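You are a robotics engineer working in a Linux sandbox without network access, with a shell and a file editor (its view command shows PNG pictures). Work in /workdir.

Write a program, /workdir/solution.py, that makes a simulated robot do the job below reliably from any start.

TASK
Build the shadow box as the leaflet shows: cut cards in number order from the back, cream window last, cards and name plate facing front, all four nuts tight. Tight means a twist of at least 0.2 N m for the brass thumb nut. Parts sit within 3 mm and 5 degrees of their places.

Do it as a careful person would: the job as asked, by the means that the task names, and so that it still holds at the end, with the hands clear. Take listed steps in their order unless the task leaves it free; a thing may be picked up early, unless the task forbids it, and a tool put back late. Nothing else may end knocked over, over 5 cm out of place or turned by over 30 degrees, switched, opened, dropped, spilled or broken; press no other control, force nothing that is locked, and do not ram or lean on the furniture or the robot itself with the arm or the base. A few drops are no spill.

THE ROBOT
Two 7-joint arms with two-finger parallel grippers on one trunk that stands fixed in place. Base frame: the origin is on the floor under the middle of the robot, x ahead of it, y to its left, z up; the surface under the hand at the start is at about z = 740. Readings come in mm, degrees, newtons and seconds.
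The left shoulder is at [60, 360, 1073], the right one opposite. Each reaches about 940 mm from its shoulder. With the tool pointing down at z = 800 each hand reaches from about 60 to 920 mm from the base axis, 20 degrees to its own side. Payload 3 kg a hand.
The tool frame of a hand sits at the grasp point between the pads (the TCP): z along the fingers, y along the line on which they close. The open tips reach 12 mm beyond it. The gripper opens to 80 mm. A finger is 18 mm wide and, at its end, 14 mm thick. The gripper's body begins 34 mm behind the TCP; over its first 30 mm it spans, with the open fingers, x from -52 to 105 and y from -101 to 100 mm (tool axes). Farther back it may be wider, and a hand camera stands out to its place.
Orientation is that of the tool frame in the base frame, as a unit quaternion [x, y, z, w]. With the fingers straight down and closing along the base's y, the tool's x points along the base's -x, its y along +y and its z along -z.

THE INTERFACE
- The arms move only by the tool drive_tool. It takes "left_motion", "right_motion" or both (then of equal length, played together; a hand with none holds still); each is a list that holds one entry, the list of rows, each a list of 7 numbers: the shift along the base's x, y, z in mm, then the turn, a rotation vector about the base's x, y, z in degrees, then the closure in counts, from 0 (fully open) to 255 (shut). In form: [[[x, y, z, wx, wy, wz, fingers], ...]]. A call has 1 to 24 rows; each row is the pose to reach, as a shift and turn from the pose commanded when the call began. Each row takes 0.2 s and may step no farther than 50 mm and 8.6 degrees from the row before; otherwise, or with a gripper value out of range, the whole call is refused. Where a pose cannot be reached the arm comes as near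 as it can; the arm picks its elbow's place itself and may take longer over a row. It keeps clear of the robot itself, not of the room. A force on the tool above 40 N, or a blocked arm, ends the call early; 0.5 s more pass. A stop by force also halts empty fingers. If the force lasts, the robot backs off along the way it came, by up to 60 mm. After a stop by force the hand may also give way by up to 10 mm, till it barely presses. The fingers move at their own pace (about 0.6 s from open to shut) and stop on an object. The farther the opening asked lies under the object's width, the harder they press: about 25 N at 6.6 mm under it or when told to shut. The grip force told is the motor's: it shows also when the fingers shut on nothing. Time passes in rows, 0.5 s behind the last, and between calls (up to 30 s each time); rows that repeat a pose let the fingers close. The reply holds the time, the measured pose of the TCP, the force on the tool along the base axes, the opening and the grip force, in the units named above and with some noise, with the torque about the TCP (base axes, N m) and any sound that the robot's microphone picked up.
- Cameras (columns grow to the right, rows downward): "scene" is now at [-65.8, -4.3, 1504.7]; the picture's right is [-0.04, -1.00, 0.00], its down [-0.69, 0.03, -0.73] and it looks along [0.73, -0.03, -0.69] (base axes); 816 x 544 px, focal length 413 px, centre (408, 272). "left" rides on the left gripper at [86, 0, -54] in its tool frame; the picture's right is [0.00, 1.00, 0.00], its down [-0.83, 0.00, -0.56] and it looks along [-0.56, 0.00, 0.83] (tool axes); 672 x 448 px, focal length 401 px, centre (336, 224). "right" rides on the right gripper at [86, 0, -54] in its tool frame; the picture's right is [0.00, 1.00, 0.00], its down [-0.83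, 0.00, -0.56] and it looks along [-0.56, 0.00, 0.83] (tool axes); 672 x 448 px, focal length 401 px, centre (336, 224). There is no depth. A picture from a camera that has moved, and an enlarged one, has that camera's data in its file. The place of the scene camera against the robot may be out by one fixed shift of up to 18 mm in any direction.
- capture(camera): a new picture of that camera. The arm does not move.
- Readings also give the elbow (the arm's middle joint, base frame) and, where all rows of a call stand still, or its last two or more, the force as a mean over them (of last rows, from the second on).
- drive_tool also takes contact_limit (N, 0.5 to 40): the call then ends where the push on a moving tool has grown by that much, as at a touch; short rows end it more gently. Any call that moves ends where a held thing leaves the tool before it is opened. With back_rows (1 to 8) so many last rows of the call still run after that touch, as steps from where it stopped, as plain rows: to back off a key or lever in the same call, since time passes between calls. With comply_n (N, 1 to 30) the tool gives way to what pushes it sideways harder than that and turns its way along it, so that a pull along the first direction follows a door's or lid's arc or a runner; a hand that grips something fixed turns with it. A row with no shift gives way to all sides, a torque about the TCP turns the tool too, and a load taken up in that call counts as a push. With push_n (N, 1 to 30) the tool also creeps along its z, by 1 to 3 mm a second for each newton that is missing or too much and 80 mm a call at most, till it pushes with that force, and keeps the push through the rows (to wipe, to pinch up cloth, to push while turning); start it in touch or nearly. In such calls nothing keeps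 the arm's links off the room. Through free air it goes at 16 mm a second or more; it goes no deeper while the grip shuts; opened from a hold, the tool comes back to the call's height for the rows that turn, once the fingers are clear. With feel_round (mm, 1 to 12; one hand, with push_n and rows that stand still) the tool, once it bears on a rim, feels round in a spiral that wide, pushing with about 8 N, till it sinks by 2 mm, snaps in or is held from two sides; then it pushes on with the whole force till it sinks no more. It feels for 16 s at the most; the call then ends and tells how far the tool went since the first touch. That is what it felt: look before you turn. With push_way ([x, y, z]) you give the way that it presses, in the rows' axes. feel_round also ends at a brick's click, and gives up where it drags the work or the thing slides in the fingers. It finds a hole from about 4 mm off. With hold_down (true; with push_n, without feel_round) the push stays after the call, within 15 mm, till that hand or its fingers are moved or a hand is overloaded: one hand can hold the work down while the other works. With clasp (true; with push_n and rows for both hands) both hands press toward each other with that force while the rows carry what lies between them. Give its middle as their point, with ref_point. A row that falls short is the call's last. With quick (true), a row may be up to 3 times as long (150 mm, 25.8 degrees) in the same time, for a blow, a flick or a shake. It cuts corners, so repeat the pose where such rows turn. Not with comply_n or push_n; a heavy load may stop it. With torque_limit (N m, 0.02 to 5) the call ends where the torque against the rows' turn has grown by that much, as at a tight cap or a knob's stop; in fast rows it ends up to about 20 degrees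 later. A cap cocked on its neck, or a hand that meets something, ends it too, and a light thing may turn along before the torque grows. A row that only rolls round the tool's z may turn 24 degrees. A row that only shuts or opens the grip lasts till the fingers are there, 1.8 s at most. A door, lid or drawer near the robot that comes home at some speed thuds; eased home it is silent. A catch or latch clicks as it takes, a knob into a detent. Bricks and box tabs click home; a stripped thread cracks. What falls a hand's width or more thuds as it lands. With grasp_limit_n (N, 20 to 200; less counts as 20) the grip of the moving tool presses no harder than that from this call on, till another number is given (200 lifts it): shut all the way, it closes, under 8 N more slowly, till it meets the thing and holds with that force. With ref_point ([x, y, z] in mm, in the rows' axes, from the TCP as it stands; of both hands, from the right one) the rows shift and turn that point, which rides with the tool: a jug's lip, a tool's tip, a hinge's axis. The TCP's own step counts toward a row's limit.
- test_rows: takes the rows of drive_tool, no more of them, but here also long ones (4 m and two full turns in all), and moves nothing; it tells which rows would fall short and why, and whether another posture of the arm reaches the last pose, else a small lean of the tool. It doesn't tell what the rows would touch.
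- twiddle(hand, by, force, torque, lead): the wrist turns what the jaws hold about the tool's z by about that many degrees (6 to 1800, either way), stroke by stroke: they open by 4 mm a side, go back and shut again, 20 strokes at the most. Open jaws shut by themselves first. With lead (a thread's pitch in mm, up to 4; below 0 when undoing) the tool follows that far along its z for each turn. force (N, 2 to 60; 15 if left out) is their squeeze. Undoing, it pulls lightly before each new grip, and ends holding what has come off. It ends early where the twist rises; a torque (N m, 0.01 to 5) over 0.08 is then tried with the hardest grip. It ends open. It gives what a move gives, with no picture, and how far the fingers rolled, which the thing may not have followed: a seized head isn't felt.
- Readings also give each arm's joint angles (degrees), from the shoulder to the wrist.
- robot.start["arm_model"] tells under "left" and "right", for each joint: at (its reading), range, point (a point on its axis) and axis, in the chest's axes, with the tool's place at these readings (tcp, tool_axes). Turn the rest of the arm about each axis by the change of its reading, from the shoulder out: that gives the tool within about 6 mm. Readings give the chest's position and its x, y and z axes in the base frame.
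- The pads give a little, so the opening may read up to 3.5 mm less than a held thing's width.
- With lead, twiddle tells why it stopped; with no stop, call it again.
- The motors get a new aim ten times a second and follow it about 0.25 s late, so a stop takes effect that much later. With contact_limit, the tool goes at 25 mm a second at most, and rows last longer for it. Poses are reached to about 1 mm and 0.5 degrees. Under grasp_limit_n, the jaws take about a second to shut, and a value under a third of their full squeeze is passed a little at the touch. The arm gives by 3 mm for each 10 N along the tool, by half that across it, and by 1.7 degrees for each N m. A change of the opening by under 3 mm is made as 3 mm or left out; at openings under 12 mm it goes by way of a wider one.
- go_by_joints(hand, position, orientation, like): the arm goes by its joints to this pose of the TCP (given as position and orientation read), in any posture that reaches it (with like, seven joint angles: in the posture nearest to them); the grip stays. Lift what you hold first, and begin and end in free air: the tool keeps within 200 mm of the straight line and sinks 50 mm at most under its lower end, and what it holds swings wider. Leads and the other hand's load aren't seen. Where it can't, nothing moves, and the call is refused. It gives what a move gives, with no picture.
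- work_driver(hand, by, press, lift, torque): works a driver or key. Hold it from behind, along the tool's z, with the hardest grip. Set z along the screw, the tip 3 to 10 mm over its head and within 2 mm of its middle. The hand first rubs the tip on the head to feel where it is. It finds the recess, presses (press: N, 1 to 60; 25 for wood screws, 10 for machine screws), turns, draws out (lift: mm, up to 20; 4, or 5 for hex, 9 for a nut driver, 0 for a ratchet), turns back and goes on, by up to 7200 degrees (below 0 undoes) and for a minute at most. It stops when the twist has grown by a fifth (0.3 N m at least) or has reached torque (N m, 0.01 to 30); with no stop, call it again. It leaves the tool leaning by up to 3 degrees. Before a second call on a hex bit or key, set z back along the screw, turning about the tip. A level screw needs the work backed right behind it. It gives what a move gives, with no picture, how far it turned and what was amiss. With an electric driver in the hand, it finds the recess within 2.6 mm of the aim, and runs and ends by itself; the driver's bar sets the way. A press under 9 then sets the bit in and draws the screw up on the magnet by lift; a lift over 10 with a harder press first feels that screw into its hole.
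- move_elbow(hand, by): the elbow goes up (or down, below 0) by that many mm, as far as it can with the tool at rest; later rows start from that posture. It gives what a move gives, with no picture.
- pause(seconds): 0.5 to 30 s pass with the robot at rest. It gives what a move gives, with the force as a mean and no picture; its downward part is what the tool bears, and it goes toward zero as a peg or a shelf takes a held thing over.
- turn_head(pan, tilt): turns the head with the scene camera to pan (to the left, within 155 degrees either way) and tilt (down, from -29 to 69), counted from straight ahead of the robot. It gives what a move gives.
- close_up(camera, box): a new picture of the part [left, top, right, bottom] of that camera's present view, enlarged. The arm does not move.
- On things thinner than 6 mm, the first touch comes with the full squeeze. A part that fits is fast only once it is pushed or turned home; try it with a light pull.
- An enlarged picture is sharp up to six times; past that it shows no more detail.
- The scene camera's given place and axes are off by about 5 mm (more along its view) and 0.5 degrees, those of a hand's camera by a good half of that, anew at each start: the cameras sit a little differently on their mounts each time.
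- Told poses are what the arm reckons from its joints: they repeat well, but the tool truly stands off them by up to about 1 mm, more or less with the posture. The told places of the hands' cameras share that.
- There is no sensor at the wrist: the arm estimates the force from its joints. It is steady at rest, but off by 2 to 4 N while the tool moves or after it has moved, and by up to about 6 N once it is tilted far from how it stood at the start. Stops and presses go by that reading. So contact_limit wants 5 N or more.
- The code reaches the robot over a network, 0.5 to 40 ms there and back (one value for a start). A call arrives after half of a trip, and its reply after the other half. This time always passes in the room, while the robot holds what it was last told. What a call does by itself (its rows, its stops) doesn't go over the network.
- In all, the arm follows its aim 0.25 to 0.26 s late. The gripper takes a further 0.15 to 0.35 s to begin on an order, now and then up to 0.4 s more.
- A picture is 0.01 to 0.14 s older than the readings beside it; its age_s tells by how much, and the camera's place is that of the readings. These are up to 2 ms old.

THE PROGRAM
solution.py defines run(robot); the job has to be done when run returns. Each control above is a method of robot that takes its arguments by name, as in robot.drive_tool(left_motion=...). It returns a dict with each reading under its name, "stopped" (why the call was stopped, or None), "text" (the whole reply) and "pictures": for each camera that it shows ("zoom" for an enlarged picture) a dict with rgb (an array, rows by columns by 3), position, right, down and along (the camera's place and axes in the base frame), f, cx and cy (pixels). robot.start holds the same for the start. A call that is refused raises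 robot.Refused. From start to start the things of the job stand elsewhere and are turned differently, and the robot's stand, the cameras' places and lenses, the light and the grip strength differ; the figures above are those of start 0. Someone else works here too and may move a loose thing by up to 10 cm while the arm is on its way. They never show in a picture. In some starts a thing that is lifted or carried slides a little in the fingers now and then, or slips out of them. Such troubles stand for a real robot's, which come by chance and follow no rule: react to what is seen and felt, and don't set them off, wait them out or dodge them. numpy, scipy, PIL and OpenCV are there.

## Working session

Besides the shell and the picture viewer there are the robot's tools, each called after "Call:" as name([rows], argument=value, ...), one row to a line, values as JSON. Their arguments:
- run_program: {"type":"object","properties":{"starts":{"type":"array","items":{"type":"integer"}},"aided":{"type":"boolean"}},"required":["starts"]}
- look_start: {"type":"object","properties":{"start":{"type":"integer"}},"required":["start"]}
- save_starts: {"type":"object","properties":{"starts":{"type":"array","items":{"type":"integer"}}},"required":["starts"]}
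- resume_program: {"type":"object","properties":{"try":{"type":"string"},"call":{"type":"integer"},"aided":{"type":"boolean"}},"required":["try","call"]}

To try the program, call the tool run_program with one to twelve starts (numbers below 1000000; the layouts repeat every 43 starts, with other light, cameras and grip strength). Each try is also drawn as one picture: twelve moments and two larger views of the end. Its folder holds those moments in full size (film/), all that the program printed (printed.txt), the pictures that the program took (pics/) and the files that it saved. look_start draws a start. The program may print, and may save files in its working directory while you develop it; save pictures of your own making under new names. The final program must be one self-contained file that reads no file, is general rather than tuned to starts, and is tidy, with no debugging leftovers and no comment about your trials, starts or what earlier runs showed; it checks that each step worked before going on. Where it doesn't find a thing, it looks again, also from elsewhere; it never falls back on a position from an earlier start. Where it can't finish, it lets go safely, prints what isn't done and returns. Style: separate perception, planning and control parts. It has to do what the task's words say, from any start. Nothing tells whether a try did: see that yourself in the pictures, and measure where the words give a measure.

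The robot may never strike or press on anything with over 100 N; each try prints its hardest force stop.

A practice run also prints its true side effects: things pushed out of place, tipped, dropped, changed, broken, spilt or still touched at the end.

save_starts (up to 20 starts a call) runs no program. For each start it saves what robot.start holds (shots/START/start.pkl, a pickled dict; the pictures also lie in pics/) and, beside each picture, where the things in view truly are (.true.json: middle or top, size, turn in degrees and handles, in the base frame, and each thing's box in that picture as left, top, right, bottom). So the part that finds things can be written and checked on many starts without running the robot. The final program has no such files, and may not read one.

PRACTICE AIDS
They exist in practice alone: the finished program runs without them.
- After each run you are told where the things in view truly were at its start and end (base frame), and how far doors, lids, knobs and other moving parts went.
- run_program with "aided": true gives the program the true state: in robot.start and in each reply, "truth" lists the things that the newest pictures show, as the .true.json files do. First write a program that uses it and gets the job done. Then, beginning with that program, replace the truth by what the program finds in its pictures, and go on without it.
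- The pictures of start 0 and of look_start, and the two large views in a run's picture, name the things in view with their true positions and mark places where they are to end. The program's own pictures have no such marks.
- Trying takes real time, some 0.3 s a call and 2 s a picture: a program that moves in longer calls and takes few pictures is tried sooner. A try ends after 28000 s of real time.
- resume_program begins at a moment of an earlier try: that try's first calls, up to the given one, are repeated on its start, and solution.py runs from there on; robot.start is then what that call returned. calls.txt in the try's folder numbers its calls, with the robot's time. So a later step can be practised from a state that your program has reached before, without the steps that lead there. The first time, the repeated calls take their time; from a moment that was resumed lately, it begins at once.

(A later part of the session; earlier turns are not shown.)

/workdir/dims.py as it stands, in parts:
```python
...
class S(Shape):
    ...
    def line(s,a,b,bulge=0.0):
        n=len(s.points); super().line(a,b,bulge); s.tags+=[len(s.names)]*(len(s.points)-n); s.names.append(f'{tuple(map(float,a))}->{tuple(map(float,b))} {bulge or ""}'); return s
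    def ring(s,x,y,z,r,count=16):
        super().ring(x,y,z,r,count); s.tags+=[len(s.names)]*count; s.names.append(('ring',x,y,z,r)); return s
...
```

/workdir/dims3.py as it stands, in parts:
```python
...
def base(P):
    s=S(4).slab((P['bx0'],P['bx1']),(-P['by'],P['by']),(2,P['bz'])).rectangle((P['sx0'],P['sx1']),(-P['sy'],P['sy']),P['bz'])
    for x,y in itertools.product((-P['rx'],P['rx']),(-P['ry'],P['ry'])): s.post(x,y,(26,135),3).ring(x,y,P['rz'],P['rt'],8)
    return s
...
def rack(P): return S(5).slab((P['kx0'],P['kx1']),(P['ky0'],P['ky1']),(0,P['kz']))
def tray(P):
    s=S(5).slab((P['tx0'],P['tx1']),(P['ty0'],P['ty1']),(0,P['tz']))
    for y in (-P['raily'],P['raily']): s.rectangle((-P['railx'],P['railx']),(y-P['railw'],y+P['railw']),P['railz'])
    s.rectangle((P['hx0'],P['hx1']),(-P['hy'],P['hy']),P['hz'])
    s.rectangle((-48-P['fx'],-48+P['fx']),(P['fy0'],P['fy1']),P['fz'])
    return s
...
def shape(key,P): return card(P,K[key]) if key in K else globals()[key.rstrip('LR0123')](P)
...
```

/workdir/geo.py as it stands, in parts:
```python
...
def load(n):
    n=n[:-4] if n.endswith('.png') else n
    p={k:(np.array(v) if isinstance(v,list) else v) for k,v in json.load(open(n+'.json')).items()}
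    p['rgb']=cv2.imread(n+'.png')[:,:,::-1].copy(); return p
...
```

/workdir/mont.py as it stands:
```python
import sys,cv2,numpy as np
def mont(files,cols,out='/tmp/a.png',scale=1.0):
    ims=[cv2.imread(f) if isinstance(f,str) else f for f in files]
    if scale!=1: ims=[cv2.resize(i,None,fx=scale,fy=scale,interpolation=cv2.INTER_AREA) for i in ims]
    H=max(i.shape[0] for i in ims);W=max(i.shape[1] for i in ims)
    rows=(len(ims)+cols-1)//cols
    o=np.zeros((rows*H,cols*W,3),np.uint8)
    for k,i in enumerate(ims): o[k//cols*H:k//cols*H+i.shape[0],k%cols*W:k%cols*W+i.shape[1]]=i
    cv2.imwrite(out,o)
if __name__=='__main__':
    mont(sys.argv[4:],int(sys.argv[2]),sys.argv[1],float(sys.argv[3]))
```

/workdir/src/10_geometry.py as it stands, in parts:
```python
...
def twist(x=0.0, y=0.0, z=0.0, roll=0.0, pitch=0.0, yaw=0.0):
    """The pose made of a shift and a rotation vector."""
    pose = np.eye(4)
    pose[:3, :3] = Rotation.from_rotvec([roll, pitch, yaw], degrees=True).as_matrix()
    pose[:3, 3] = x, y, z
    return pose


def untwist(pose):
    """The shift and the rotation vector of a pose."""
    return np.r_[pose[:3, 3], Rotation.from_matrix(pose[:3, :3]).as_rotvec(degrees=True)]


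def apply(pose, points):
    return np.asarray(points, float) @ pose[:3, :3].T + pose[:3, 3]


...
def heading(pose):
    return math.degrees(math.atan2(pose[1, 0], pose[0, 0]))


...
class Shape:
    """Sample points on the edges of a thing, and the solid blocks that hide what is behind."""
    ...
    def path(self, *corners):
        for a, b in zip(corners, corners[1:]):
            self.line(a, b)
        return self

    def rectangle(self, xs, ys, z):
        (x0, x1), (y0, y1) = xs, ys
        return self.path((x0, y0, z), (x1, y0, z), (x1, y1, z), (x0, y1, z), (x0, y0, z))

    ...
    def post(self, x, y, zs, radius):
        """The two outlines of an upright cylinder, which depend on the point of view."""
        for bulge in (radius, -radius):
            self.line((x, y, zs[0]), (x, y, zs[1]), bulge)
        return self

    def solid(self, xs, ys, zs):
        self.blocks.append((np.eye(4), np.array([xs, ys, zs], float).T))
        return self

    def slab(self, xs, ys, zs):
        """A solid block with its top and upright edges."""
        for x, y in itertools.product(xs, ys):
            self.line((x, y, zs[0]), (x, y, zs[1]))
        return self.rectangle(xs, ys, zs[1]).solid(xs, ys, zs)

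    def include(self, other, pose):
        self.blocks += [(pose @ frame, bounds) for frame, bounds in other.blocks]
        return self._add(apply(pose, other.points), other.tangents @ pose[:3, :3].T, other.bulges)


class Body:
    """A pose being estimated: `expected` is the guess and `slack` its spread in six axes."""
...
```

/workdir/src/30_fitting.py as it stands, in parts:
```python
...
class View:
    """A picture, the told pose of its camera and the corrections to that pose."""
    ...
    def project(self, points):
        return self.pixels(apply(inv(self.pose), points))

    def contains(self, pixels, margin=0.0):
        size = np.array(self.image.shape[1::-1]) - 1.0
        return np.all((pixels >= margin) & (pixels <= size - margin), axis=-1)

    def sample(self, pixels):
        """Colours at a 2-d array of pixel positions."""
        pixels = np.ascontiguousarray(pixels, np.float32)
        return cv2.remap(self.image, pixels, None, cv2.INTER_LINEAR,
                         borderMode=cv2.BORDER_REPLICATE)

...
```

```bash
cd /workdir; cat > dev.py <<'EOF'
import sys,json,glob,pickle,os,time
def source(upto=99):
    return ''.join(open(f).read() for f in sorted(glob.glob('/workdir/src/[0-9]*.py')) if int(os.path.basename(f)[:2])<=upto)
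def truth(s):
    T={}
    for c in ['scene','left','right']:
        for t in json.load(open(f'/workdir/shots/{s}/pics/000_{c}.true.json'))['things']: T[(t['name'],tuple(t['centre']))]=t
    return list(T.values())
EOF
cat > t_col.py <<'EOF'
from dev import *
exec(source(30))
from mont import mont
ims=[]
for s in range(40):
    st=pickle.load(open(f'shots/{s}/start.pkl','rb')); T=truth(s)
    v=View(st['pictures']['scene'],Body(None,np.eye(4)),None,[])
    b=[t for t in T if 'base' in t['name']][0]['centre']; x0,y0=[t for t in T if 'red' in t['name']][0]['centre'][:2]
    p=[t for t in T if 'top plate' in t['name']][0]['centre']
    def col(x,y,z,r=10):
        g=np.mgrid[-r:r+1:4,-r:r+1:4].T; P=np.dstack([g[...,0]+x,g[...,1]+y,np.full(g.shape[:2],z)])
        return np.median(v.sample(v.project(P)).reshape(-1,3),0).astype(int)
    print(s,'mat',col(x0-120,y0-270,740,50),'base',col(b[0],b[1],762,40),'tray',col(p[0]-145,p[1]+75,758),'under',col(p[0],p[1]+25,758))
    if s%5==1:
        g=np.mgrid[1100:250:-3,650:-850:-3].transpose(1,2,0); P=np.dstack([g,np.full(g.shape[:2],762)])
        ims.append(v.sample(v.project(P)).astype(np.uint8)[:,:,::-1])
mont(ims,3)
EOF
python3 t_col.py
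```

```text
0 mat [69 99 87] base [97 68 51] tray [165 120  77] under [115  98  86]
1 mat [ 69 100  86] base [101  72  52] tray [148 107  64] under [110  96  82]
2 mat [68 99 90] base [99 70 53] tray [154 116  76] under [113  98  86]
3 mat [67 93 79] base [99 66 47] tray [143 103  64] under [134 107  84]
4 mat [ 73 105  90] base [103  72  53] tray [161 114  71] under [124 104  88]
5 mat [ 70 109  96] base [95 72 54] tray [147 114  72] under [123 110  93]
6 mat [ 77 109  92] base [103  70  50] tray [170 125  78] under [125 104  86]
7 mat [58 86 75] base [99 68 49] tray [149 113  72] under [122 102  85]
8 mat [64 98 85] base [105  77  56] tray [141 106  67] under [128 112  94]
9 mat [69 99 83] base [96 66 45] tray [139  98  57] under [113  93  76]
10 mat [ 79 114 101] base [111  78  58] tray [154 111  70] under [129 108  93]
11 mat [ 70 102  86] base [99 69 49] tray [155 114  70] under [114  96  80]
12 mat [76 97 79] base [103  65  44] tray [177 115  66] under [115  89  72]
13 mat [66 97 81] base [93 65 45] tray [157 114  68] under [105  91  75]
14 mat [60 91 80] base [86 61 45] tray [148 110  69] under [99 86 74]
15 mat [ 67 104  98] base [95 71 56] tray [151 120  84] under [107  98  91]
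16 mat [ 72 102  82] base [105  71  48] tray [158 116  69] under [133 107  80]
17 mat [ 84 116  98] base [118  80  56] tray [168 116  70] under [134 108  88]
18 mat [ 76 107  90] base [118  82  58] tray [185 137  86] under [151 124  99]
19 mat [ 75 100  82] base [125  82  56] tray [196 140  85] under [156 122  94]
20 mat [ 70 104  93] base [99 72 54] tray [161 121  76] under [119 104  92]
21 mat [60 87 73] base [86 60 43] tray [145 108  67] under [130 108  86]
22 mat [ 76 111  99] base [110  79  60] tray [163 120  75] under [131 112  99]
23 mat [65 94 84] base [93 65 49] tray [153 114  75] under [96 84 76]
24 mat [ 83 116  98] base [114  78  57] tray [177 130  81] under [132 109  92]
25 mat [68 96 81] base [91 62 44] tray [152 108  66] under [121  98  80]
26 mat [ 80 113  94] base [104  74  53] tray [180 128  76] under [138 116  96]
27 mat [ 80 113  95] base [113  78  56] tray [177 132  84] under [131 109  88]
28 mat [ 71 113 105] base [96 75 60] tray [126  99  65] under [122 110  96]
29 mat [67 98 86] base [98 69 50] tray [140 101  64] under [103  89  79]
30 mat [ 70 101  89] base [109  76  56] tray [151 112  75] under [136 114  97]
31 mat [ 70 110  98] base [118  90  68] tray [181 149  99] under [141 138 133]
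32 mat [ 76 108  91] base [104  72  52] tray [181 135  83] under [126 107  90]
33 mat [ 76 117 109] base [114  85  68] tray [150 119  82] under [149 135 120]
34 mat [ 77 111  94] base [98 70 51] tray [166 123  76] under [140 119  98]
35 mat [ 76 107  92] base [108  74  53] tray [156 114  73] under [139 113  91]
36 mat [ 74 105  89] base [120  83  59] tray [161 115  70] under [146 120  97]
37 mat [ 69 102  89] base [97 69 51] tray [154 114  71] under [111  98  86]
38 mat [ 73 104  89] base [101  70  50] tray [147 104  64] under [128 105  85]
39 mat [70 99 88] base [111  78  58] tray [177 132  87] under [32 29 29]
```

View /tmp/a.png

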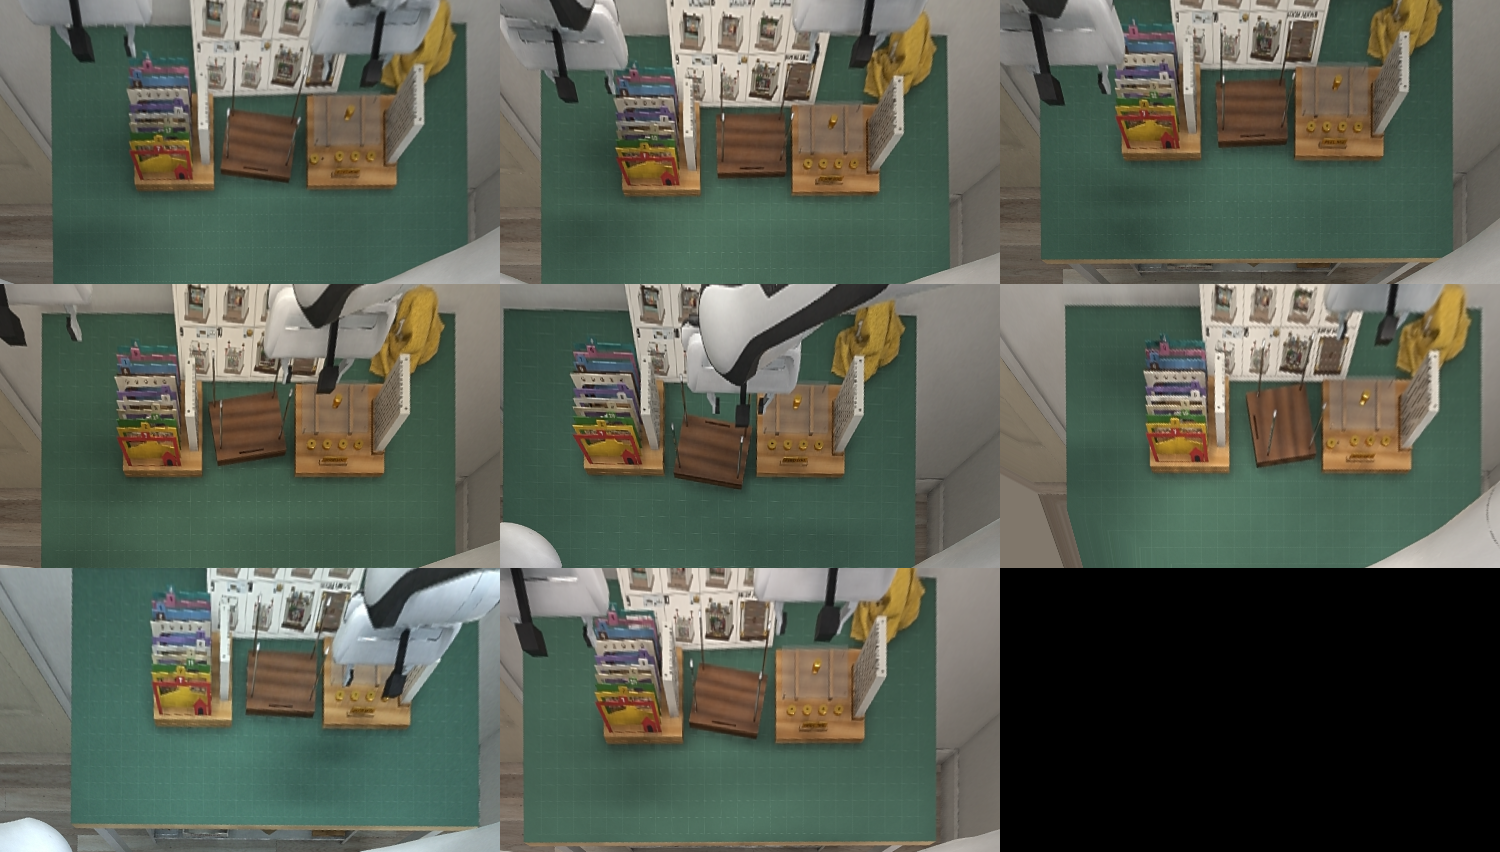

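```bash
cd /workdir; R=runs/005_start6; python3 mont.py /tmp/a.png 3 0.85 $R/tray_z0.png $R/tray_z1.png $R/tray2_z0.png $R/tray2_z1.png $R/tray2_z2.png $R/sideR_z0.png $R/sideR_z1.png $R/base_z0.png $R/base2_z1.png; python3 - <<'EOF'
import json
for t in json.load(open('/workdir/shots/0/pics/000_scene.true.json'))['things'][-3:]: print(t)
EOF
```

```text
{'name': 'cream window card', 'centre': [740.0, 287.0, 808.0], 'size': [154.0, 2.0, 111.0], 'yaw': -90.0, 'tilt': 1, 'foot_top_z': [752.0, 863.0], 'box': [243, 236, 313, 267]}
{'name': 'clear top plate', 'centre': [763.0, -238.0, 784.0], 'size': [192.0, 150.0, 28.0], 'yaw': -90.0, 'tilt': 0, 'foot_top_z': [770.0, 798.0], 'box': [444, 234, 525, 274]}
{'name': 'brass name plate', 'centre': [610.0, -238.0, 769.0], 'size': [70.0, 3.0, 22.0], 'yaw': -90.0, 'tilt': 0, 'foot_top_z': [758.0, 780.0], 'box': [479, 291, 509, 297]}
```

View /tmp/a.png

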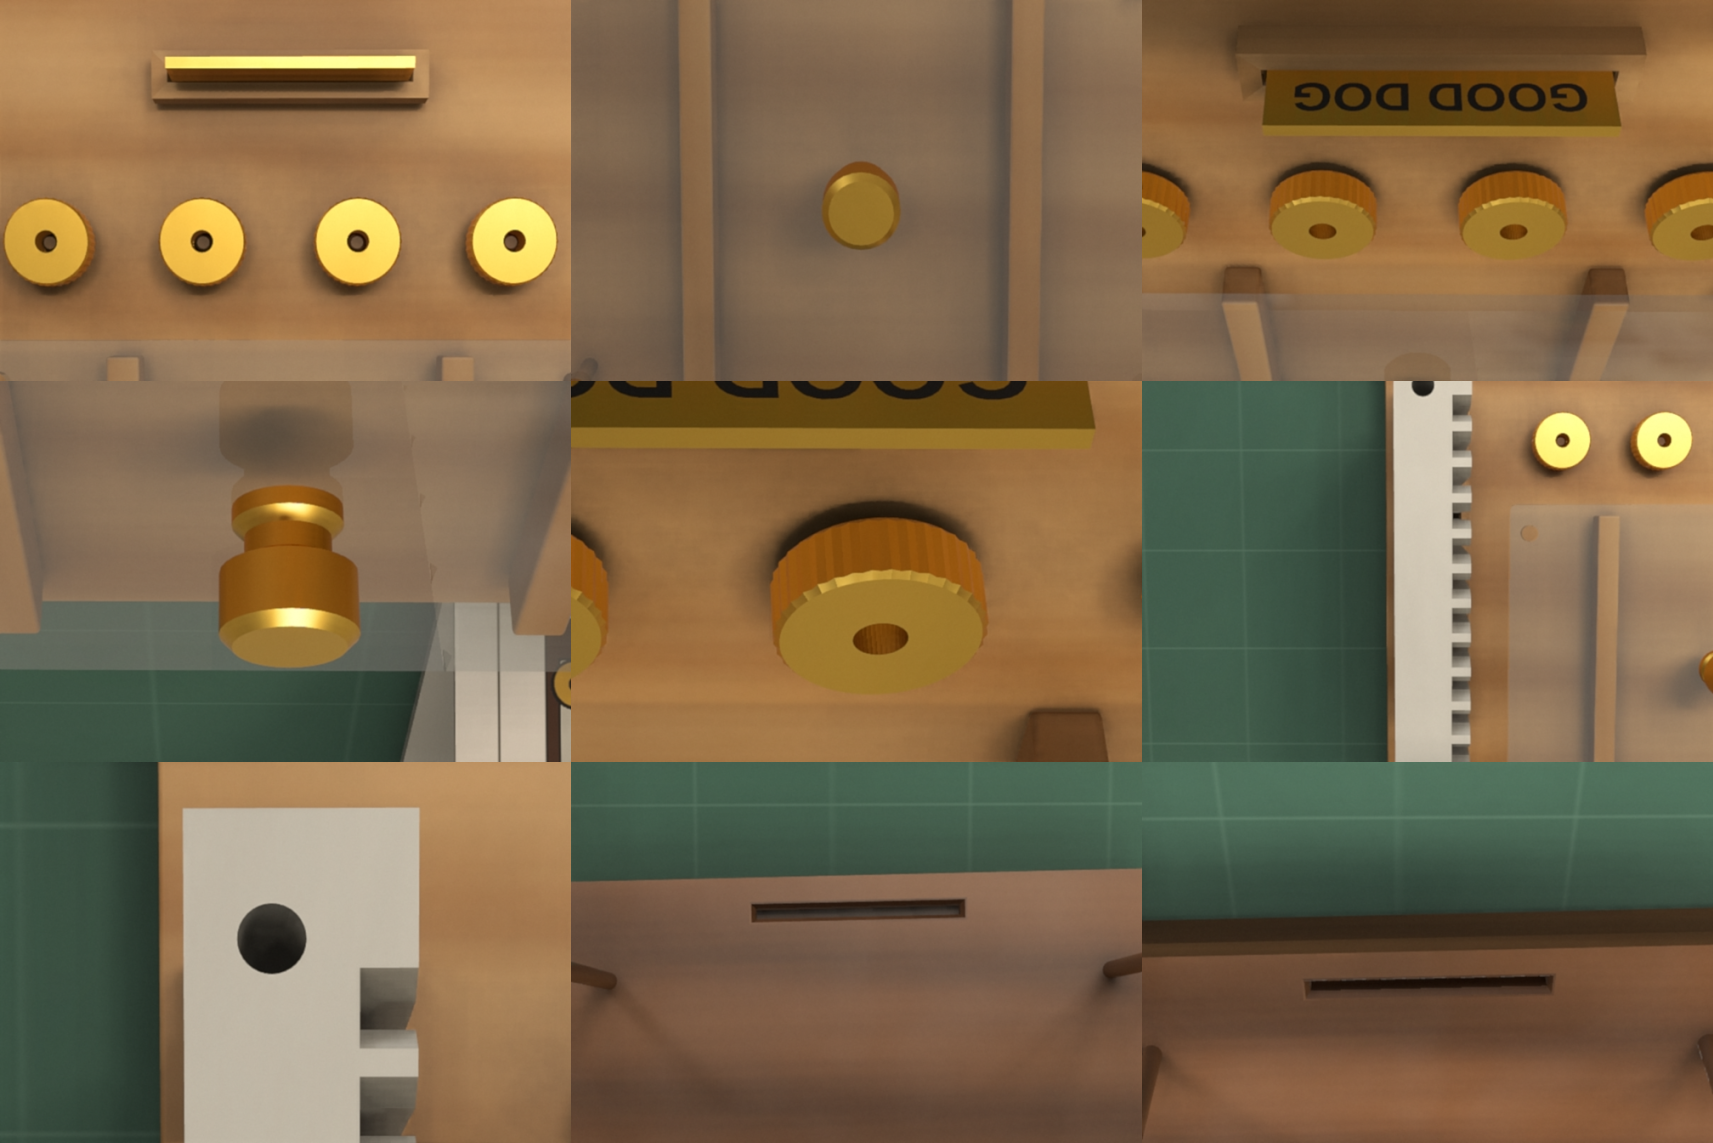

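```bash
cd /workdir; python3 - <<'EOF'
import pickle
st=pickle.load(open('shots/0/start.pkl','rb'))
print(st.keys())
import pprint; pprint.pprint(st['arm_model'],width=200)
p=st['pictures']['left']; print({k:v for k,v in p.items() if k!='rgb'})
EOF
ls runs/00[4678]*/ | head -80
```

```text
dict_keys(['stopped', 'text', 'time', 'left_position', 'left_orientation', 'left_ft_force', 'left_moment', 'left_gripper_width', 'left_gripper_force', 'left_joint angles', 'left_elbow', 'right_position', 'right_orientation', 'right_ft_force', 'right_moment', 'right_gripper_width', 'right_gripper_force', 'right_joint angles', 'right_elbow', 'chest position', 'chest axes', 'head pan, tilt', 'pictures', 'arm_model'])
{'left': {'at': [1.5, -19.03, 0.98, 137.82, 0.41, 61.19, 2.12],
          'axis': [[0.0, 0.0, -1.0], [0.0262, 0.9997, 0.0], [0.3259, -0.0086, -0.9454], [0.0424, 0.9991, 0.0056], [-0.8756, 0.0345, 0.4818], [0.039, 0.9992, -0.0007], [-0.0001, 0.0007, 1.0]],
          'point': [[60.0, 360.0, 0.0], [60.0, 360.0, 0.0], [-43.0, 362.7, 298.7], [34.9, 359.2, 325.6], [410.9, 343.9, 212.9], [410.9, 343.9, 212.9], [498.8, 340.4, 105.9]],
          'range': [[-164.0, 164.0], [-99.0, 99.0], [-164.0, 164.0], [6.0, 174.0], [-164.0, 164.0], [-33.0, 179.0], [-209.0, 119.0]],
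          'slides': [False, False, False, False, False, False, False],
          'tcp': [498.8, 340.4, 5.9],
          'tool_axes': [[-1.0, 0.0019, -0.0001], [0.0019, 1.0, -0.0007], [0.0001, -0.0007, -1.0]]},
 'right': {'at': [19.54, 8.43, 4.74, 104.28, -0.75, 67.3, 24.5],
           'axis': [[0.0, 0.0, 1.0], [-0.3344, 0.9424, 0.0], [0.1382, 0.0491, 0.9892], [-0.4103, 0.9119, 0.0121], [0.8395, 0.3828, -0.3857], [-0.4149, 0.9099, 0.0], [0.0001, 0.0001, -1.0]],
           'point': [[60.0, -360.0, 0.0], [60.0, -360.0, 0.0], [103.7, -344.5, 312.6], [178.0, -310.9, 300.5], [529.8, -151.7, 228.5], [529.8, -151.7, 228.5], [609.9, -115.1, 121.5]],
           'range': [[-164.0, 164.0], [-99.0, 99.0], [-164.0, 164.0], [6.0, 174.0], [-164.0, 164.0], [-33.0, 179.0], [-209.0, 119.0]],
           'slides': [False, False, False, False, False, False, False],
           'tcp': [609.9, -115.1, 21.5],
           'tool_axes': [[-1.0, -0.0002, -0.0001], [-0.0002, 1.0, 0.0001], [0.0001, 0.0001, -1.0]]}}
{'position': array([ 411.9,  341.6, 1132.6]), 'right': array([2.6e-03, 1.0e+00, 5.0e-04]), 'down': array([ 0.8267, -0.0025,  0.5626]), 'along': array([ 0.5626, -0.0011, -0.8268]), 'f': 401.4, 'cx': 336.0, 'cy': 224.0, 'age_s': 0.039}
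runs/004_start0/:
base.json
base.png
calls.txt
film
film.png
leaf.json
leaf.png
leaf1.json
leaf1.png
leaf2.json
leaf2.png
leaf3.json
leaf3.png
leaf4.json
leaf4.png
pics
printed.txt
rack.json
rack.png
s0.json
s0.png
solution.py
tray.json
tray.png

runs/006_start0/:
calls.txt
film
film.png
l0.json
l0.png
l1.json
l1.png
pics
printed.txt
r0.json
r0.png
solution.py

runs/007_start0/:
calls.txt
film
film.png
l1.json
l1.png
pics
printed.txt
s.json
s.png
s2.json
s2.png
solution.py

runs/008_start18/:
calls.txt
film
film.png
hand.json
hand.png
hand2.json
hand2.png
held.json
held.png
pics
printed.txt
solution.py
```

```bash
cd /workdir; python3 mont.py /tmp/a.png 2 1 runs/009_start18/sc_side.png runs/009_start18/held1.png runs/009_start18/pocket.png runs/009_start18/sc_pocket.png
```

```text
(no output)
```

View /tmp/a.png

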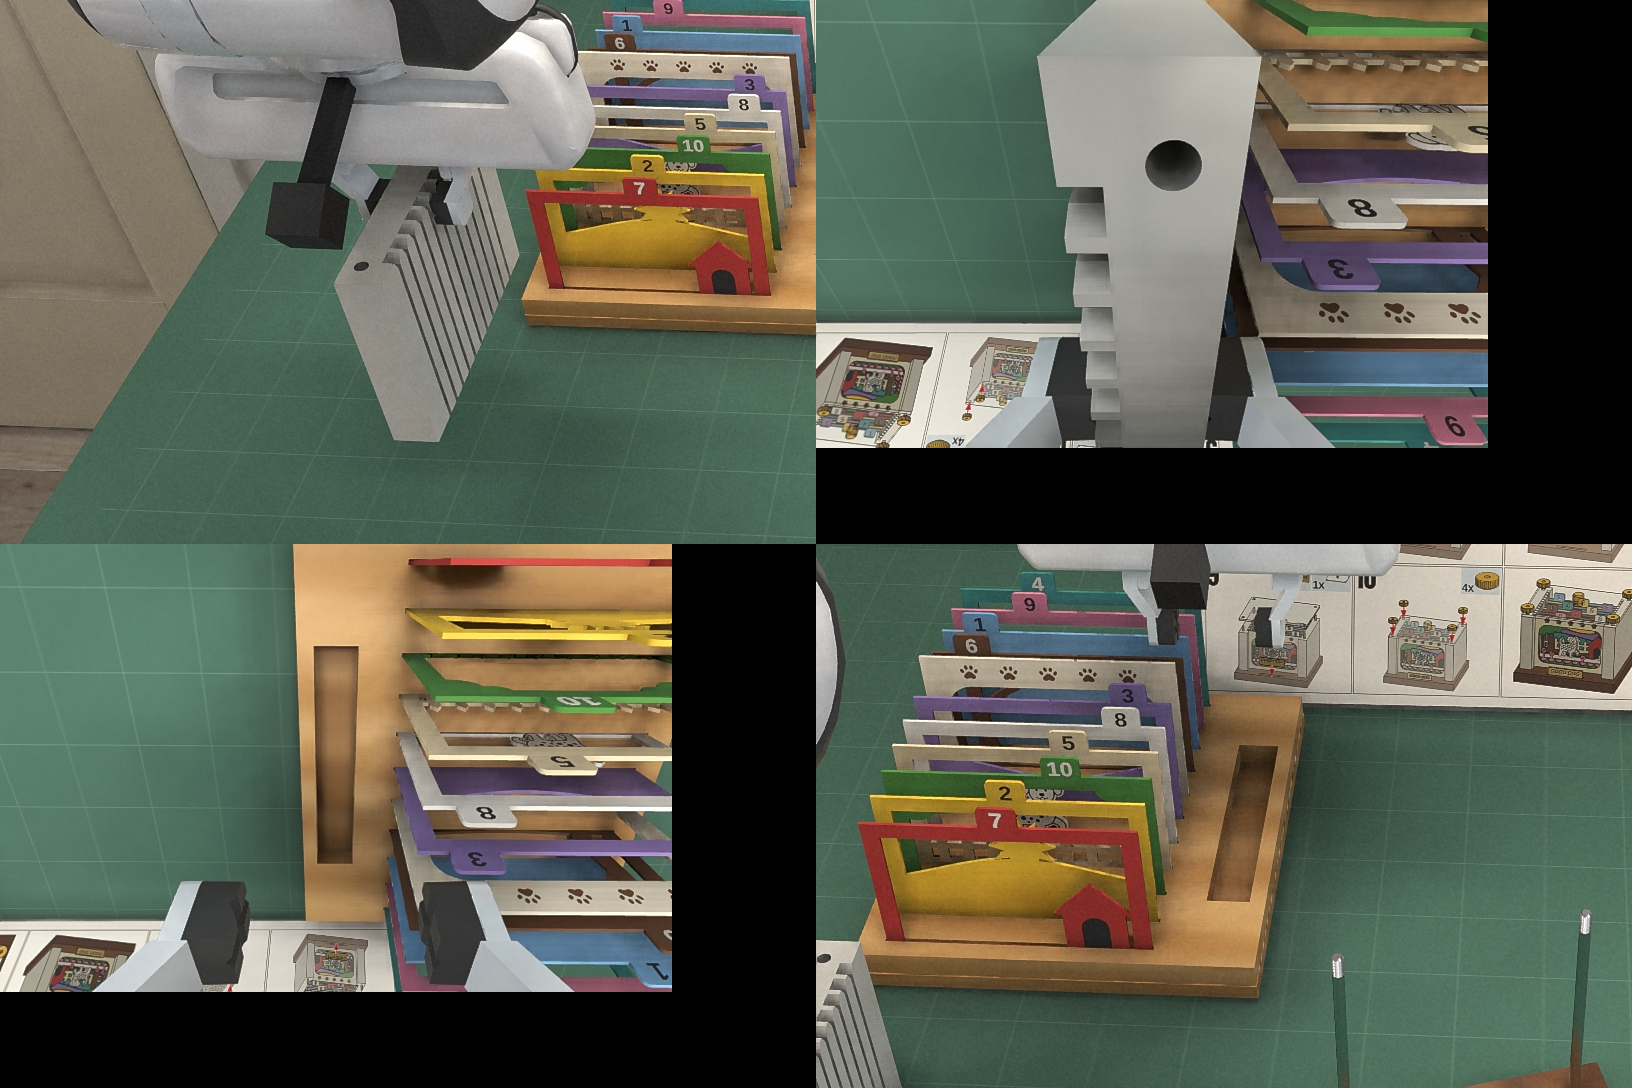

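```bash
cd /workdir; cat > src/20_parts.py <<'EOF'
# ======================================================================================
# The kit: each shape has x to the back, y to the left and its origin at the bottom
# ======================================================================================

TABLE_Z = 740.0
TABLE = Body(Shape(), twist(z=TABLE_Z))

RODS = [(62.0, 87.0), (62.0, -87.0), (-62.0, 87.0), (-62.0, -87.0)]
BASE_TOP = 22.0
ROD_TOP = 149.0
SIDE_HEIGHT = 112.0
SIDE_MIDDLE = -3.0
GROOVES = [55.0 - 11.0 * k for k in range(11)]
CARD_EDGE = 77.0
CARD_SHOULDER = 98.5
CARD_HEIGHT = 110.6
NAME_HEIGHT = 22.0
PLATE_THICKNESS = 5.0
KNOB_TOP = 28.3
NUT_HEIGHT = 10.0
RACK_TOP = 26.0
POCKET = twist(-1.5, -115.0, 12.0)

# The cards from the back: name, place of the numbered tab, and colour.
CARDS = [("blue card 1", 52, (70, 115, 165)), ("yellow card 2", 0, (170, 140, 35)),
         ("purple card 3", -52, (100, 70, 145)), ("teal card 4", 26, (25, 100, 105)),
         ("beige card 5", -26, (165, 150, 120)), ("brown card 6", 52, (70, 42, 28)),
         ("red card 7", 0, (150, 40, 35)), ("white card 8", -52, (175, 170, 165)),
         ("pink card 9", 26, (165, 85, 120)), ("green card 10", -26, (50, 115, 45)),
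         ("cream window", None, (170, 160, 140))]

# Where the parts are kept in the rack and in the tray.
RACK_SLOTS = [twist(-118.0 + 23.6 * i, 0.0, 12.0) for i in range(len(CARDS))]
RACK_SIDE = POCKET @ twist(y=-SIDE_MIDDLE)
TRAY_SIDE = twist(-48.0, -134.0, 18.0, yaw=180)
TRAY_PLATE = twist(z=30.0)
TRAY_NAME = twist(-153.5, 0.0, 18.3)
TRAY_NUTS = [twist(-104.0, y, 20.5) for y in (66.0, 20.0, -26.0, -72.0)]

# Where they go on the base.
BOX_SIDES = [twist(0.0, 87.0, BASE_TOP), twist(0.0, -87.0, BASE_TOP, yaw=180)]
BOX_CARDS = [twist(x, 0.0, BASE_TOP) for x in GROOVES]
BOX_NAME = twist(-84.0, 0.0, 14.0)
BOX_PLATE = twist(z=BASE_TOP + SIDE_HEIGHT)
BOX_NUTS = [twist(x, y, BASE_TOP + SIDE_HEIGHT + PLATE_THICKNESS) for x, y in RODS]


def slot_shape():
    return Shape(3).rectangle((-87, -81), (-37, 37), BASE_TOP)


def base_shape():
    xs, ys = (-96, 80), (-103, 103)
    shape = Shape(5).slab(xs, ys, (0, BASE_TOP)).rectangle(xs, ys, 0.3)
    for x, y in RODS:
        shape.post(x, y, (BASE_TOP + 2, ROD_TOP - 1), 3).ring(x, y, ROD_TOP, 2, 8)
    return shape.include(slot_shape(), np.eye(4))


def side_shape():
    top = SIDE_HEIGHT
    shape = Shape(3).solid((-75, 75), (-9, 9), (0, top)).solid((-75, 75), (-15, 0), (0, top - 8))
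    shape.path((-59, -15, top), (-75, -15, top), (-75, 9, top), (75, 9, top), (75, -15, top),
               (59, -15, top))
    shape.path((-75, -15, 0), (-75, 9, 0), (75, 9, 0), (75, -15, 0))
    for x, y in itertools.product((-75, 75), (-15, 9)):
        shape.line((x, y, 0), (x, y, top))
    for x in (-62, 62):
        shape.ring(x, 0, top, 3.5)
    for x in GROOVES:
        shape.path((x - 4, -15, top), (x - 4, -9, top), (x + 4, -9, top), (x + 4, -15, top))
    return shape


def crest_shape(tab):
    """The top edge of a card, with its tab."""
    shape = Shape(3)
    if tab is None:
        for x in (-0.75, 0.75):
            shape.line((x, -CARD_EDGE, CARD_HEIGHT), (x, CARD_EDGE, CARD_HEIGHT))
        return shape
    for x in (-0.75, 0.75):
        shape.line((x, -CARD_EDGE, CARD_SHOULDER), (x, tab - 11, CARD_SHOULDER))
        shape.line((x, tab + 11, CARD_SHOULDER), (x, CARD_EDGE, CARD_SHOULDER))
        shape.line((x, tab - 8, CARD_HEIGHT), (x, tab + 8, CARD_HEIGHT))
    for x, y in itertools.product((-0.75, 0.75), (tab - 11, tab + 11)):
        shape.line((x, y, CARD_SHOULDER + 1), (x, y, CARD_HEIGHT - 2))
    return shape.solid((-0.75, 0.75), (tab - 11, tab + 11), (CARD_SHOULDER - 1, CARD_HEIGHT))


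def card_shape(tab):
    shape = crest_shape(tab)
    height = CARD_HEIGHT if tab is None else CARD_SHOULDER
    for x, y in itertools.product((-0.75, 0.75), (-CARD_EDGE, CARD_EDGE)):
        shape.line((x, y, 0), (x, y, height))
    shape.line((-0.75, -CARD_EDGE, 0), (-0.75, CARD_EDGE, 0))
    return shape.solid((-0.75, 0.75), (-CARD_EDGE, CARD_EDGE), (0, height))


def name_shape():
    xs, ys = (-1.6, 1.6), (-35, 35)
    return Shape(2).slab(xs, ys, (0, NAME_HEIGHT)).rectangle(xs, ys, 0)


def plate_shape():
    shape = Shape(4).rectangle((-75, 75), (-96, 96), PLATE_THICKNESS)
    for x, y in RODS:
        shape.ring(x, y, PLATE_THICKNESS, 3.5, 12)
    shape.ring(0, 0, KNOB_TOP, 9, 24).ring(0, 0, KNOB_TOP - 2, 11, 24).post(0, 0, (16, 26), 11)
    return shape.solid((-7.5, 7.5), (-7.5, 7.5), (PLATE_THICKNESS, KNOB_TOP))


def nut_shape():
    shape = Shape(1.5).ring(0, 0, NUT_HEIGHT, 12.2, 32).ring(0, 0, NUT_HEIGHT, 3, 12)
    return shape.post(0, 0, (1, NUT_HEIGHT - 1), 12.8).solid((-8, 8), (-8, 8), (0, NUT_HEIGHT))


def rack_shape():
    xs, ys = (-133, 133), (-137, 93.5)
    shape = Shape(5).slab(xs, ys, (0, RACK_TOP)).rectangle(xs, ys, 0.3)
    return shape.rectangle((-77.5, 74.5), (-128, -102), RACK_TOP)


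def tray_shape():
    xs, ys = (-180, 84), (-153, 109)
    shape = Shape(5).slab(xs, ys, (0, 18)).rectangle(xs, ys, 0.3)
    for y in (-50, 50):
        shape.rectangle((-70, 70), (y - 4.8, y + 4.8), 30)
    shape.slab((-160, -146), (-41, 41), (18, 26))
    return shape.solid((-129, 33), (-149, -113), (18, 26))


EOF
cat > src/40_finding.py <<'EOF'
# ======================================================================================
# Perception, part 2: finding the kit on the cutting mat
# ======================================================================================

MAT, DARK_WOOD, LIGHT_WOOD = (70, 102, 88), (102, 71, 52), (160, 117, 73)
MAP_CELL = 4.0
MAP_XS, MAP_YS = np.arange(200, 1150, MAP_CELL), np.arange(-900, 700, MAP_CELL)

# How a fixture looks from above: colour, weight, and the patch's extent in x and y.
FOOTPRINTS = {
    "tray": [(LIGHT_WOOD, 2.0, (-185, -80), (-110, 105)), (MAT, 1.0, (-215, -195), (-150, 105)),
             (LIGHT_WOOD, 0.5, (-80, 80), (-105, 105)), (LIGHT_WOOD, -0.5, (-180, 0), (115, 130)),
             (MAT, 0.5, (-180, -130), (-180, -160))],
    "base": [(DARK_WOOD, 2.0, (-96, 80), (-103, 103)), (DARK_WOOD, -2.4, (-116, 100), (-123, 123)),
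             (DARK_WOOD, 1.8, (-100, 84), (-107, 107))],
    "rack": [(LIGHT_WOOD, 1.0, (-140, -108), (-135, 92)), (MAT, 1.0, (-170, -150), (-135, 92)),
             (MAT, -1.5, (-110, 130), (-135, 92)), (MAT, 0.5, (-140, -60), (105, 130)),
             (LIGHT_WOOD, 0.3, (-110, -60), (-135, -85))],
}


def likeness(colours, reference):
    """How alike colours are (0 to 1); brightness counts less than hue."""
    ratio = np.log((np.asarray(colours, float) + 8) / (np.asarray(reference, float) + 8))
    brightness = ratio.mean(axis=-1)
    hue = norm(ratio - brightness[..., None], axis=-1)
    return np.exp(-0.5 * ((brightness / 0.3) ** 2 + (hue / 0.16) ** 2))


class TableMap:
    """The table as seen from above, with colours balanced on the green mat."""

    def __init__(self, view):
        xs, ys = np.meshgrid(MAP_XS, MAP_YS, indexing="ij")
        pixels = view.project(np.dstack([xs, ys, np.full(xs.shape, TABLE_Z + 11)]))
        colours = view.sample(pixels)
        self.free = view.contains(pixels)
        green = self.free & (colours[..., 1] > 1.15 * colours[..., 0])
        self.balance = MAT / np.median(colours[green], axis=0) if green.any() else np.ones(3)
        self.colours = colours * self.balance

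    @staticmethod
    def cells(pose, xs, ys, origin):
        corners = apply(pose, [(x, y, 0) for x, y in zip(np.repeat(xs, 2), ys + ys[::-1])])
        return np.round((corners[:, 1::-1] - origin) / MAP_CELL).astype(np.int32)

    def find(self, name, yaws):
        """The pose at which a fixture's footprint fits best; its area is then struck out."""
        patches, half = FOOTPRINTS[name], 70
        layers = {colour: (likeness(self.colours, colour) * self.free).astype(np.float32)
                  for colour, *_ in patches}
        best, pose = -np.inf, None
        for yaw in yaws:
            score = 0.0
            for colour, weight, xs, ys in patches:
                kernel = np.zeros((2 * half + 1,) * 2, np.float32)
                cv2.fillConvexPoly(kernel, self.cells(twist(yaw=yaw), xs, ys, -half * MAP_CELL), 1)
                score += weight * cv2.filter2D(layers[colour], -1, kernel / kernel.sum(),
                                               borderType=cv2.BORDER_CONSTANT)
            row, column = np.unravel_index(np.argmax(score), score.shape)
            if score[row, column] > best:
                best, pose = score[row, column], twist(MAP_XS[row], MAP_YS[column], TABLE_Z, yaw=yaw)
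        taken = np.zeros(self.free.shape, np.uint8)
        cv2.fillConvexPoly(taken, self.cells(pose, *patches[0][2:], (MAP_YS[0], MAP_XS[0])), 1)
        self.free &= taken == 0
        return pose


def identify_cards(views, rack, balance):
    """For each card, the number of the rack's slot that holds it, told by tab and colour."""
    view = views[0]
    tabs = {tab for _, tab, _ in CARDS}
    evidence = np.zeros((len(CARDS), len(RACK_SLOTS)))
    for slot, seat in enumerate(RACK_SLOTS):
        crests = {tab: Body(crest_shape(tab), rack.pose @ seat @ twist(pitch=1),
                            (0.3, 0.5, 0.2, 0.1, 1.5, 0.2)) for tab in tabs}
        shares = {tab: fit(views, [crest], reaches=(2.5, 1.2, 0.6))[0]
                  for tab, crest in crests.items()}
        bar = np.array([[(-0.75, y, CARD_SHOULDER - 3) for y in range(-70, 71, 4)]])
        pixels = view.project(apply(crests[max(shares, key=shares.get)].pose, bar))
        colour = np.median(view.sample(pixels)[0], axis=0) * balance
        for card, (_, tab, paint) in enumerate(CARDS):
            evidence[card, slot] = 3 * shares[tab] + likeness(colour, paint) ** 0.25
    return linear_sum_assignment(evidence, maximize=True)[1]


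EOF
cat > t_find.py <<'EOF'
from dev import *
exec(source(40))
for s in range(40):
    st=pickle.load(open(f'shots/{s}/start.pkl','rb')); T=truth(s)
    v=View(st['pictures']['scene'],Body(None,np.eye(4)),None,[])
    b=[t for t in T if 'base' in t['name']][0]; x0,y0=[t for t in T if 'red' in t['name']][0]['centre'][:2]
    p=[t for t in T if 'top plate' in t['name']][0]
    t0=time.time();m=TableMap(v)
    tr=dict(tray=twist(*p['centre'][:2],740,yaw=p['yaw']+90),base=twist(*b['centre'][:2],740,yaw=b['yaw']+90)@twist(8),rack=twist(x0+118,y0,740))
    out=[]
    for n,y in (('tray',range(-40,41,4)),('base',range(-90,90,4)),('rack',range(-40,41,4))):
        P=m.find(n,y); o=twist(-8) if n=='base' else np.eye(4)
        d=(P@o)[:2,3]-(tr[n]@o)[:2,3]; a=(heading(P)-heading(tr[n])+90)%180-90
        out.append(f'{n} {d[0]:5.0f} {d[1]:5.0f} {a:4.0f}')
    print(s,*out,round(time.time()-t0,1),sep='\t')
EOF
python3 t_find.py
```

```text
0	tray     9   -10    0	base    19    -2    2	rack     7    13    0	1.4
1	tray    19     0    0	base    26     8    2	rack    13    23    0	1.4
2	tray     9   -10   -1	base    17     3    0	rack     3    17    0	1.3
3	tray     3   -18    0	base    12    -9    1	rack     1    -3    0	1.4
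4	tray    19   -18    0	base    24    -6   -2	rack    21     5    0	1.5
5	tray    19     0    0	base    33    10   -1	rack    25    19   -4	1.4
6	tray    -1    -2    0	base     3     4    1	rack    -3    13    0	1.4
7	tray   -17   -14    0	base     7    -7   -3	rack     1     5    0	1.4
8	tray     1    -4    0	base    25    -1    0	rack    15    11    0	1.4
9	tray    17    -8    0	base    32     4   -2	rack    19    15    0	1.4
10	tray     7    -4    0	base    27     3    0	rack    17    11    0	1.4
11	tray     5    -9    1	base    17    -1    0	rack     5     9    0	1.4
12	tray    17   -10    0	base    23    -3    0	rack    11    13    0	1.4
13	tray    15   -14    0	base    26    -7    1	rack    13     1    0	1.4
14	tray    21   -19   -1	base    27    -7    3	rack    15     5    0	1.4
15	tray     1    -2    0	base     9     5    0	rack     3    17    0	1.3
16	tray     3   -14    0	base    15    -5    1	rack     5     9    0	1.3
17	tray    11   -20    0	base    27   -10   -3	rack    17     3    0	1.3
18	tray    -3   -10    0	base     7    -8   -2	rack     3    -3    0	1.3
19	tray     1    -2    0	base     9     4    1	rack    -1    17    0	1.3
20	tray    13     0    0	base    25    11    2	rack    11    23    0	1.3
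21	tray     3     2    0	base    15    10    0	rack    13    25    0	1.2
22	tray    15    -2    0	base    27     3    0	rack    17    17    0	1.3
23	tray     3    -8    0	base     5    -5    0	rack     1     7    0	1.3
24	tray     5   -12    0	base    16    -9    0	rack     7     3    0	1.3
25	tray     7    -2    0	base    18     4    0	rack     9    13    0	1.3
26	tray    15     2    0	base    27    12   -1	rack    21    25    0	1.3
27	tray     3   -22    0	base     5   -19    0	rack    -3    -3    0	1.2
28	tray    23    -8    0	base    35    -1    0	rack    29    15    0	1.2
29	tray    21   -12    0	base    33    -2    0	rack    15    15    0	1.3
30	tray    -6     3    0	base     5     5    0	rack    -5    15    0	1.2
31	tray    -1     2    0	base    15     4    0	rack    13    13    0	1.1
32	tray     5    -4    0	base    13     0   -1	rack     3    11    0	1.2
33	tray    -9     0    0	base     7     3   -3	rack     5    11    0	1.2
34	tray     5    -6    0	base    16     4    1	rack     7     9   -4	1.2
35	tray     3   -12    0	base    13    -7   -1	rack     9     3    0	1.2
36	tray     1    -4    0	base    20     2    0	rack     7    15    0	1.2
37	tray    17   -10    0	base    32    -5    2	rack    19     5    0	1.2
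38	tray    17   -10    0	base    27    -3    1	rack    15     5    0	1.3
39	tray    -7    -8    0	base     2    -4    3	rack    -1     7    0	1.3
```

```bash
cd /workdir; cat > kin.py <<'EOF'
from dev import *
exec(source(30))
from scipy.optimize import least_squares
st=pickle.load(open('/workdir/shots/0/start.pkl','rb'))
def fk(h,q):
    m=st['arm_model'][h]; T=np.eye(4); pts=[]
    for a,p,q0,qi in zip(m['axis'],m['point'],m['at'],q):
        pts.append(apply(T,p)+st['chest position'])
        T=T@twist(*p)@twist(0,0,0,*(np.array(a)*(qi-q0)))@twist(*-np.array(p))
    E=np.eye(4);E[:3,:3]=np.array(m['tool_axes']).T;E[:3,3]=m['tcp']
    return twist(*st['chest position'])@T@E,pts
def ik(h,P,q0=None):
    m=st['arm_model'][h]; r=np.array(m['range']); q0=np.array(m['at']) if q0 is None else q0
    def f(q):
        e=untwist(inv(P)@fk(h,q)[0]); return np.r_[e[:3],e[3:]*3,(q-q0)*[.01,.002,.02,.002,.01,.002,.002]]
    s=least_squares(f,q0,bounds=(r[:,0],r[:,1])); return s.x,norm(s.fun[:6])
DOWN=twist(pitch=180)
if __name__=='__main__':
  for h in ('right','left'):
    for x in (355,396,436):
        for y in (-185,-135,-85,15):
            q,e=ik(h,twist(x-7,y,775,pitch=-30)@DOWN); print(h,x,y,q.round(),round(e,1),fk(h,q)[1][3].round())
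  for x,y in ((560,-438),(560,-238),(660,-438)):
    q,e=ik('right',twist(x-7,y,778,pitch=-30)@DOWN); print(x,y,q.round(),round(e,1))
EOF
python3 kin.py
```

```text
right 355 -185 [ -61.   58.   69.  165. -134.   64.  119.] 0.0 [ 263. -572. 1217.]
right 355 -135 [ 77.  31. -17. 165.  35. -33.  31.] 0.0 [ 134. -142. 1305.]
right 355 -85 [ 65.  31.   2. 153.  61. -33.   7.] 0.0 [ 155. -145. 1300.]
right 355 15 [113.  41. -43. 147.  28.  -6.  52.] 0.0 [  12. -104. 1270.]
right 396 -185 [ -57.   52.   68.  159. -132.   56.  119.] 0.0 [ 269. -546. 1242.]
right 396 -135 [ -50.   60.   69.  156. -128.   65.  119.] 0.0 [ 305. -528. 1208.]
right 396 -85 [ 56.  32.   5. 149.  61. -33.  -1.] 0.0 [ 188. -158. 1295.]
right 396 15 [105.  42. -41. 143.  26.  -7.  48.] 0.0 [  46.  -97. 1266.]
right 436 -185 [ -52.   47.   64.  153. -129.   49.  119.] 0.0 [ 275. -516. 1262.]
right 436 -135 [ -45.   53.   66.  149. -125.   56.  119.] 0.0 [ 305. -499. 1238.]
right 436 -85 [ 50.  34.   5. 144.  61. -31.  -7.] 0.0 [ 209. -167. 1290.]
right 436 15 [ 89.  39. -45. 133. -63.  -2. 119.] 0.0 [ 124. -117. 1282.]
left 355 -185 [ 67.  38.  -3. 113. -60.  29. 119.] 0.0 [ 164.  122. 1271.]
left 355 -135 [ 81.  35. -20. 123. -57.  19. 119.] 0.0 [ 126.  123. 1288.]
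left 355 -85 [ 94.  35. -35. 132. -55.  10. 119.] 0.0 [  92.  122. 1294.]
left 355 15 [109.  39. -37. 149.  44. -10.  36.] 0.0 [  25.  107. 1276.]
left 396 -185 [ 59.  40.   2. 109. -64.  31. 117.] 0.0 [ 195.  130. 1262.]
left 396 -135 [ 67.  36.  -9. 118. -64.  22. 119.] 0.0 [ 172.  136. 1282.]
left 396 -85 [ 82.  35. -28. 127. -61.  12. 119.] 0.0 [ 133.  128. 1291.]
left 396 15 [100.  40. -35. 145.  42. -11.  32.] 0.0 [  60.  102. 1273.]
left 436 -185 [ 57.  42.   1. 105. -61.  29. 112.] 0.0 [ 208.  130. 1251.]
left 436 -135 [ 53.  38.   1. 114. -70.  26. 118.] 0.0 [ 214.  153. 1273.]
left 436 -85 [ 67.  35. -17. 122. -68.  16. 119.] 0.0 [ 179.  145. 1288.]
left 436 15 [ 93.  41. -34. 141.  37. -10.  31.] 0.0 [  91.  101. 1269.]
560 -438 [-15.  32.   1. 148. -14. -30.  -0.] 0.0
560 -238 [ 22.  33.  -1. 145.  22. -28.  -1.] 0.0
660 -438 [-15.  38.   5. 130. -11. -18.  -1.] 0.0
```

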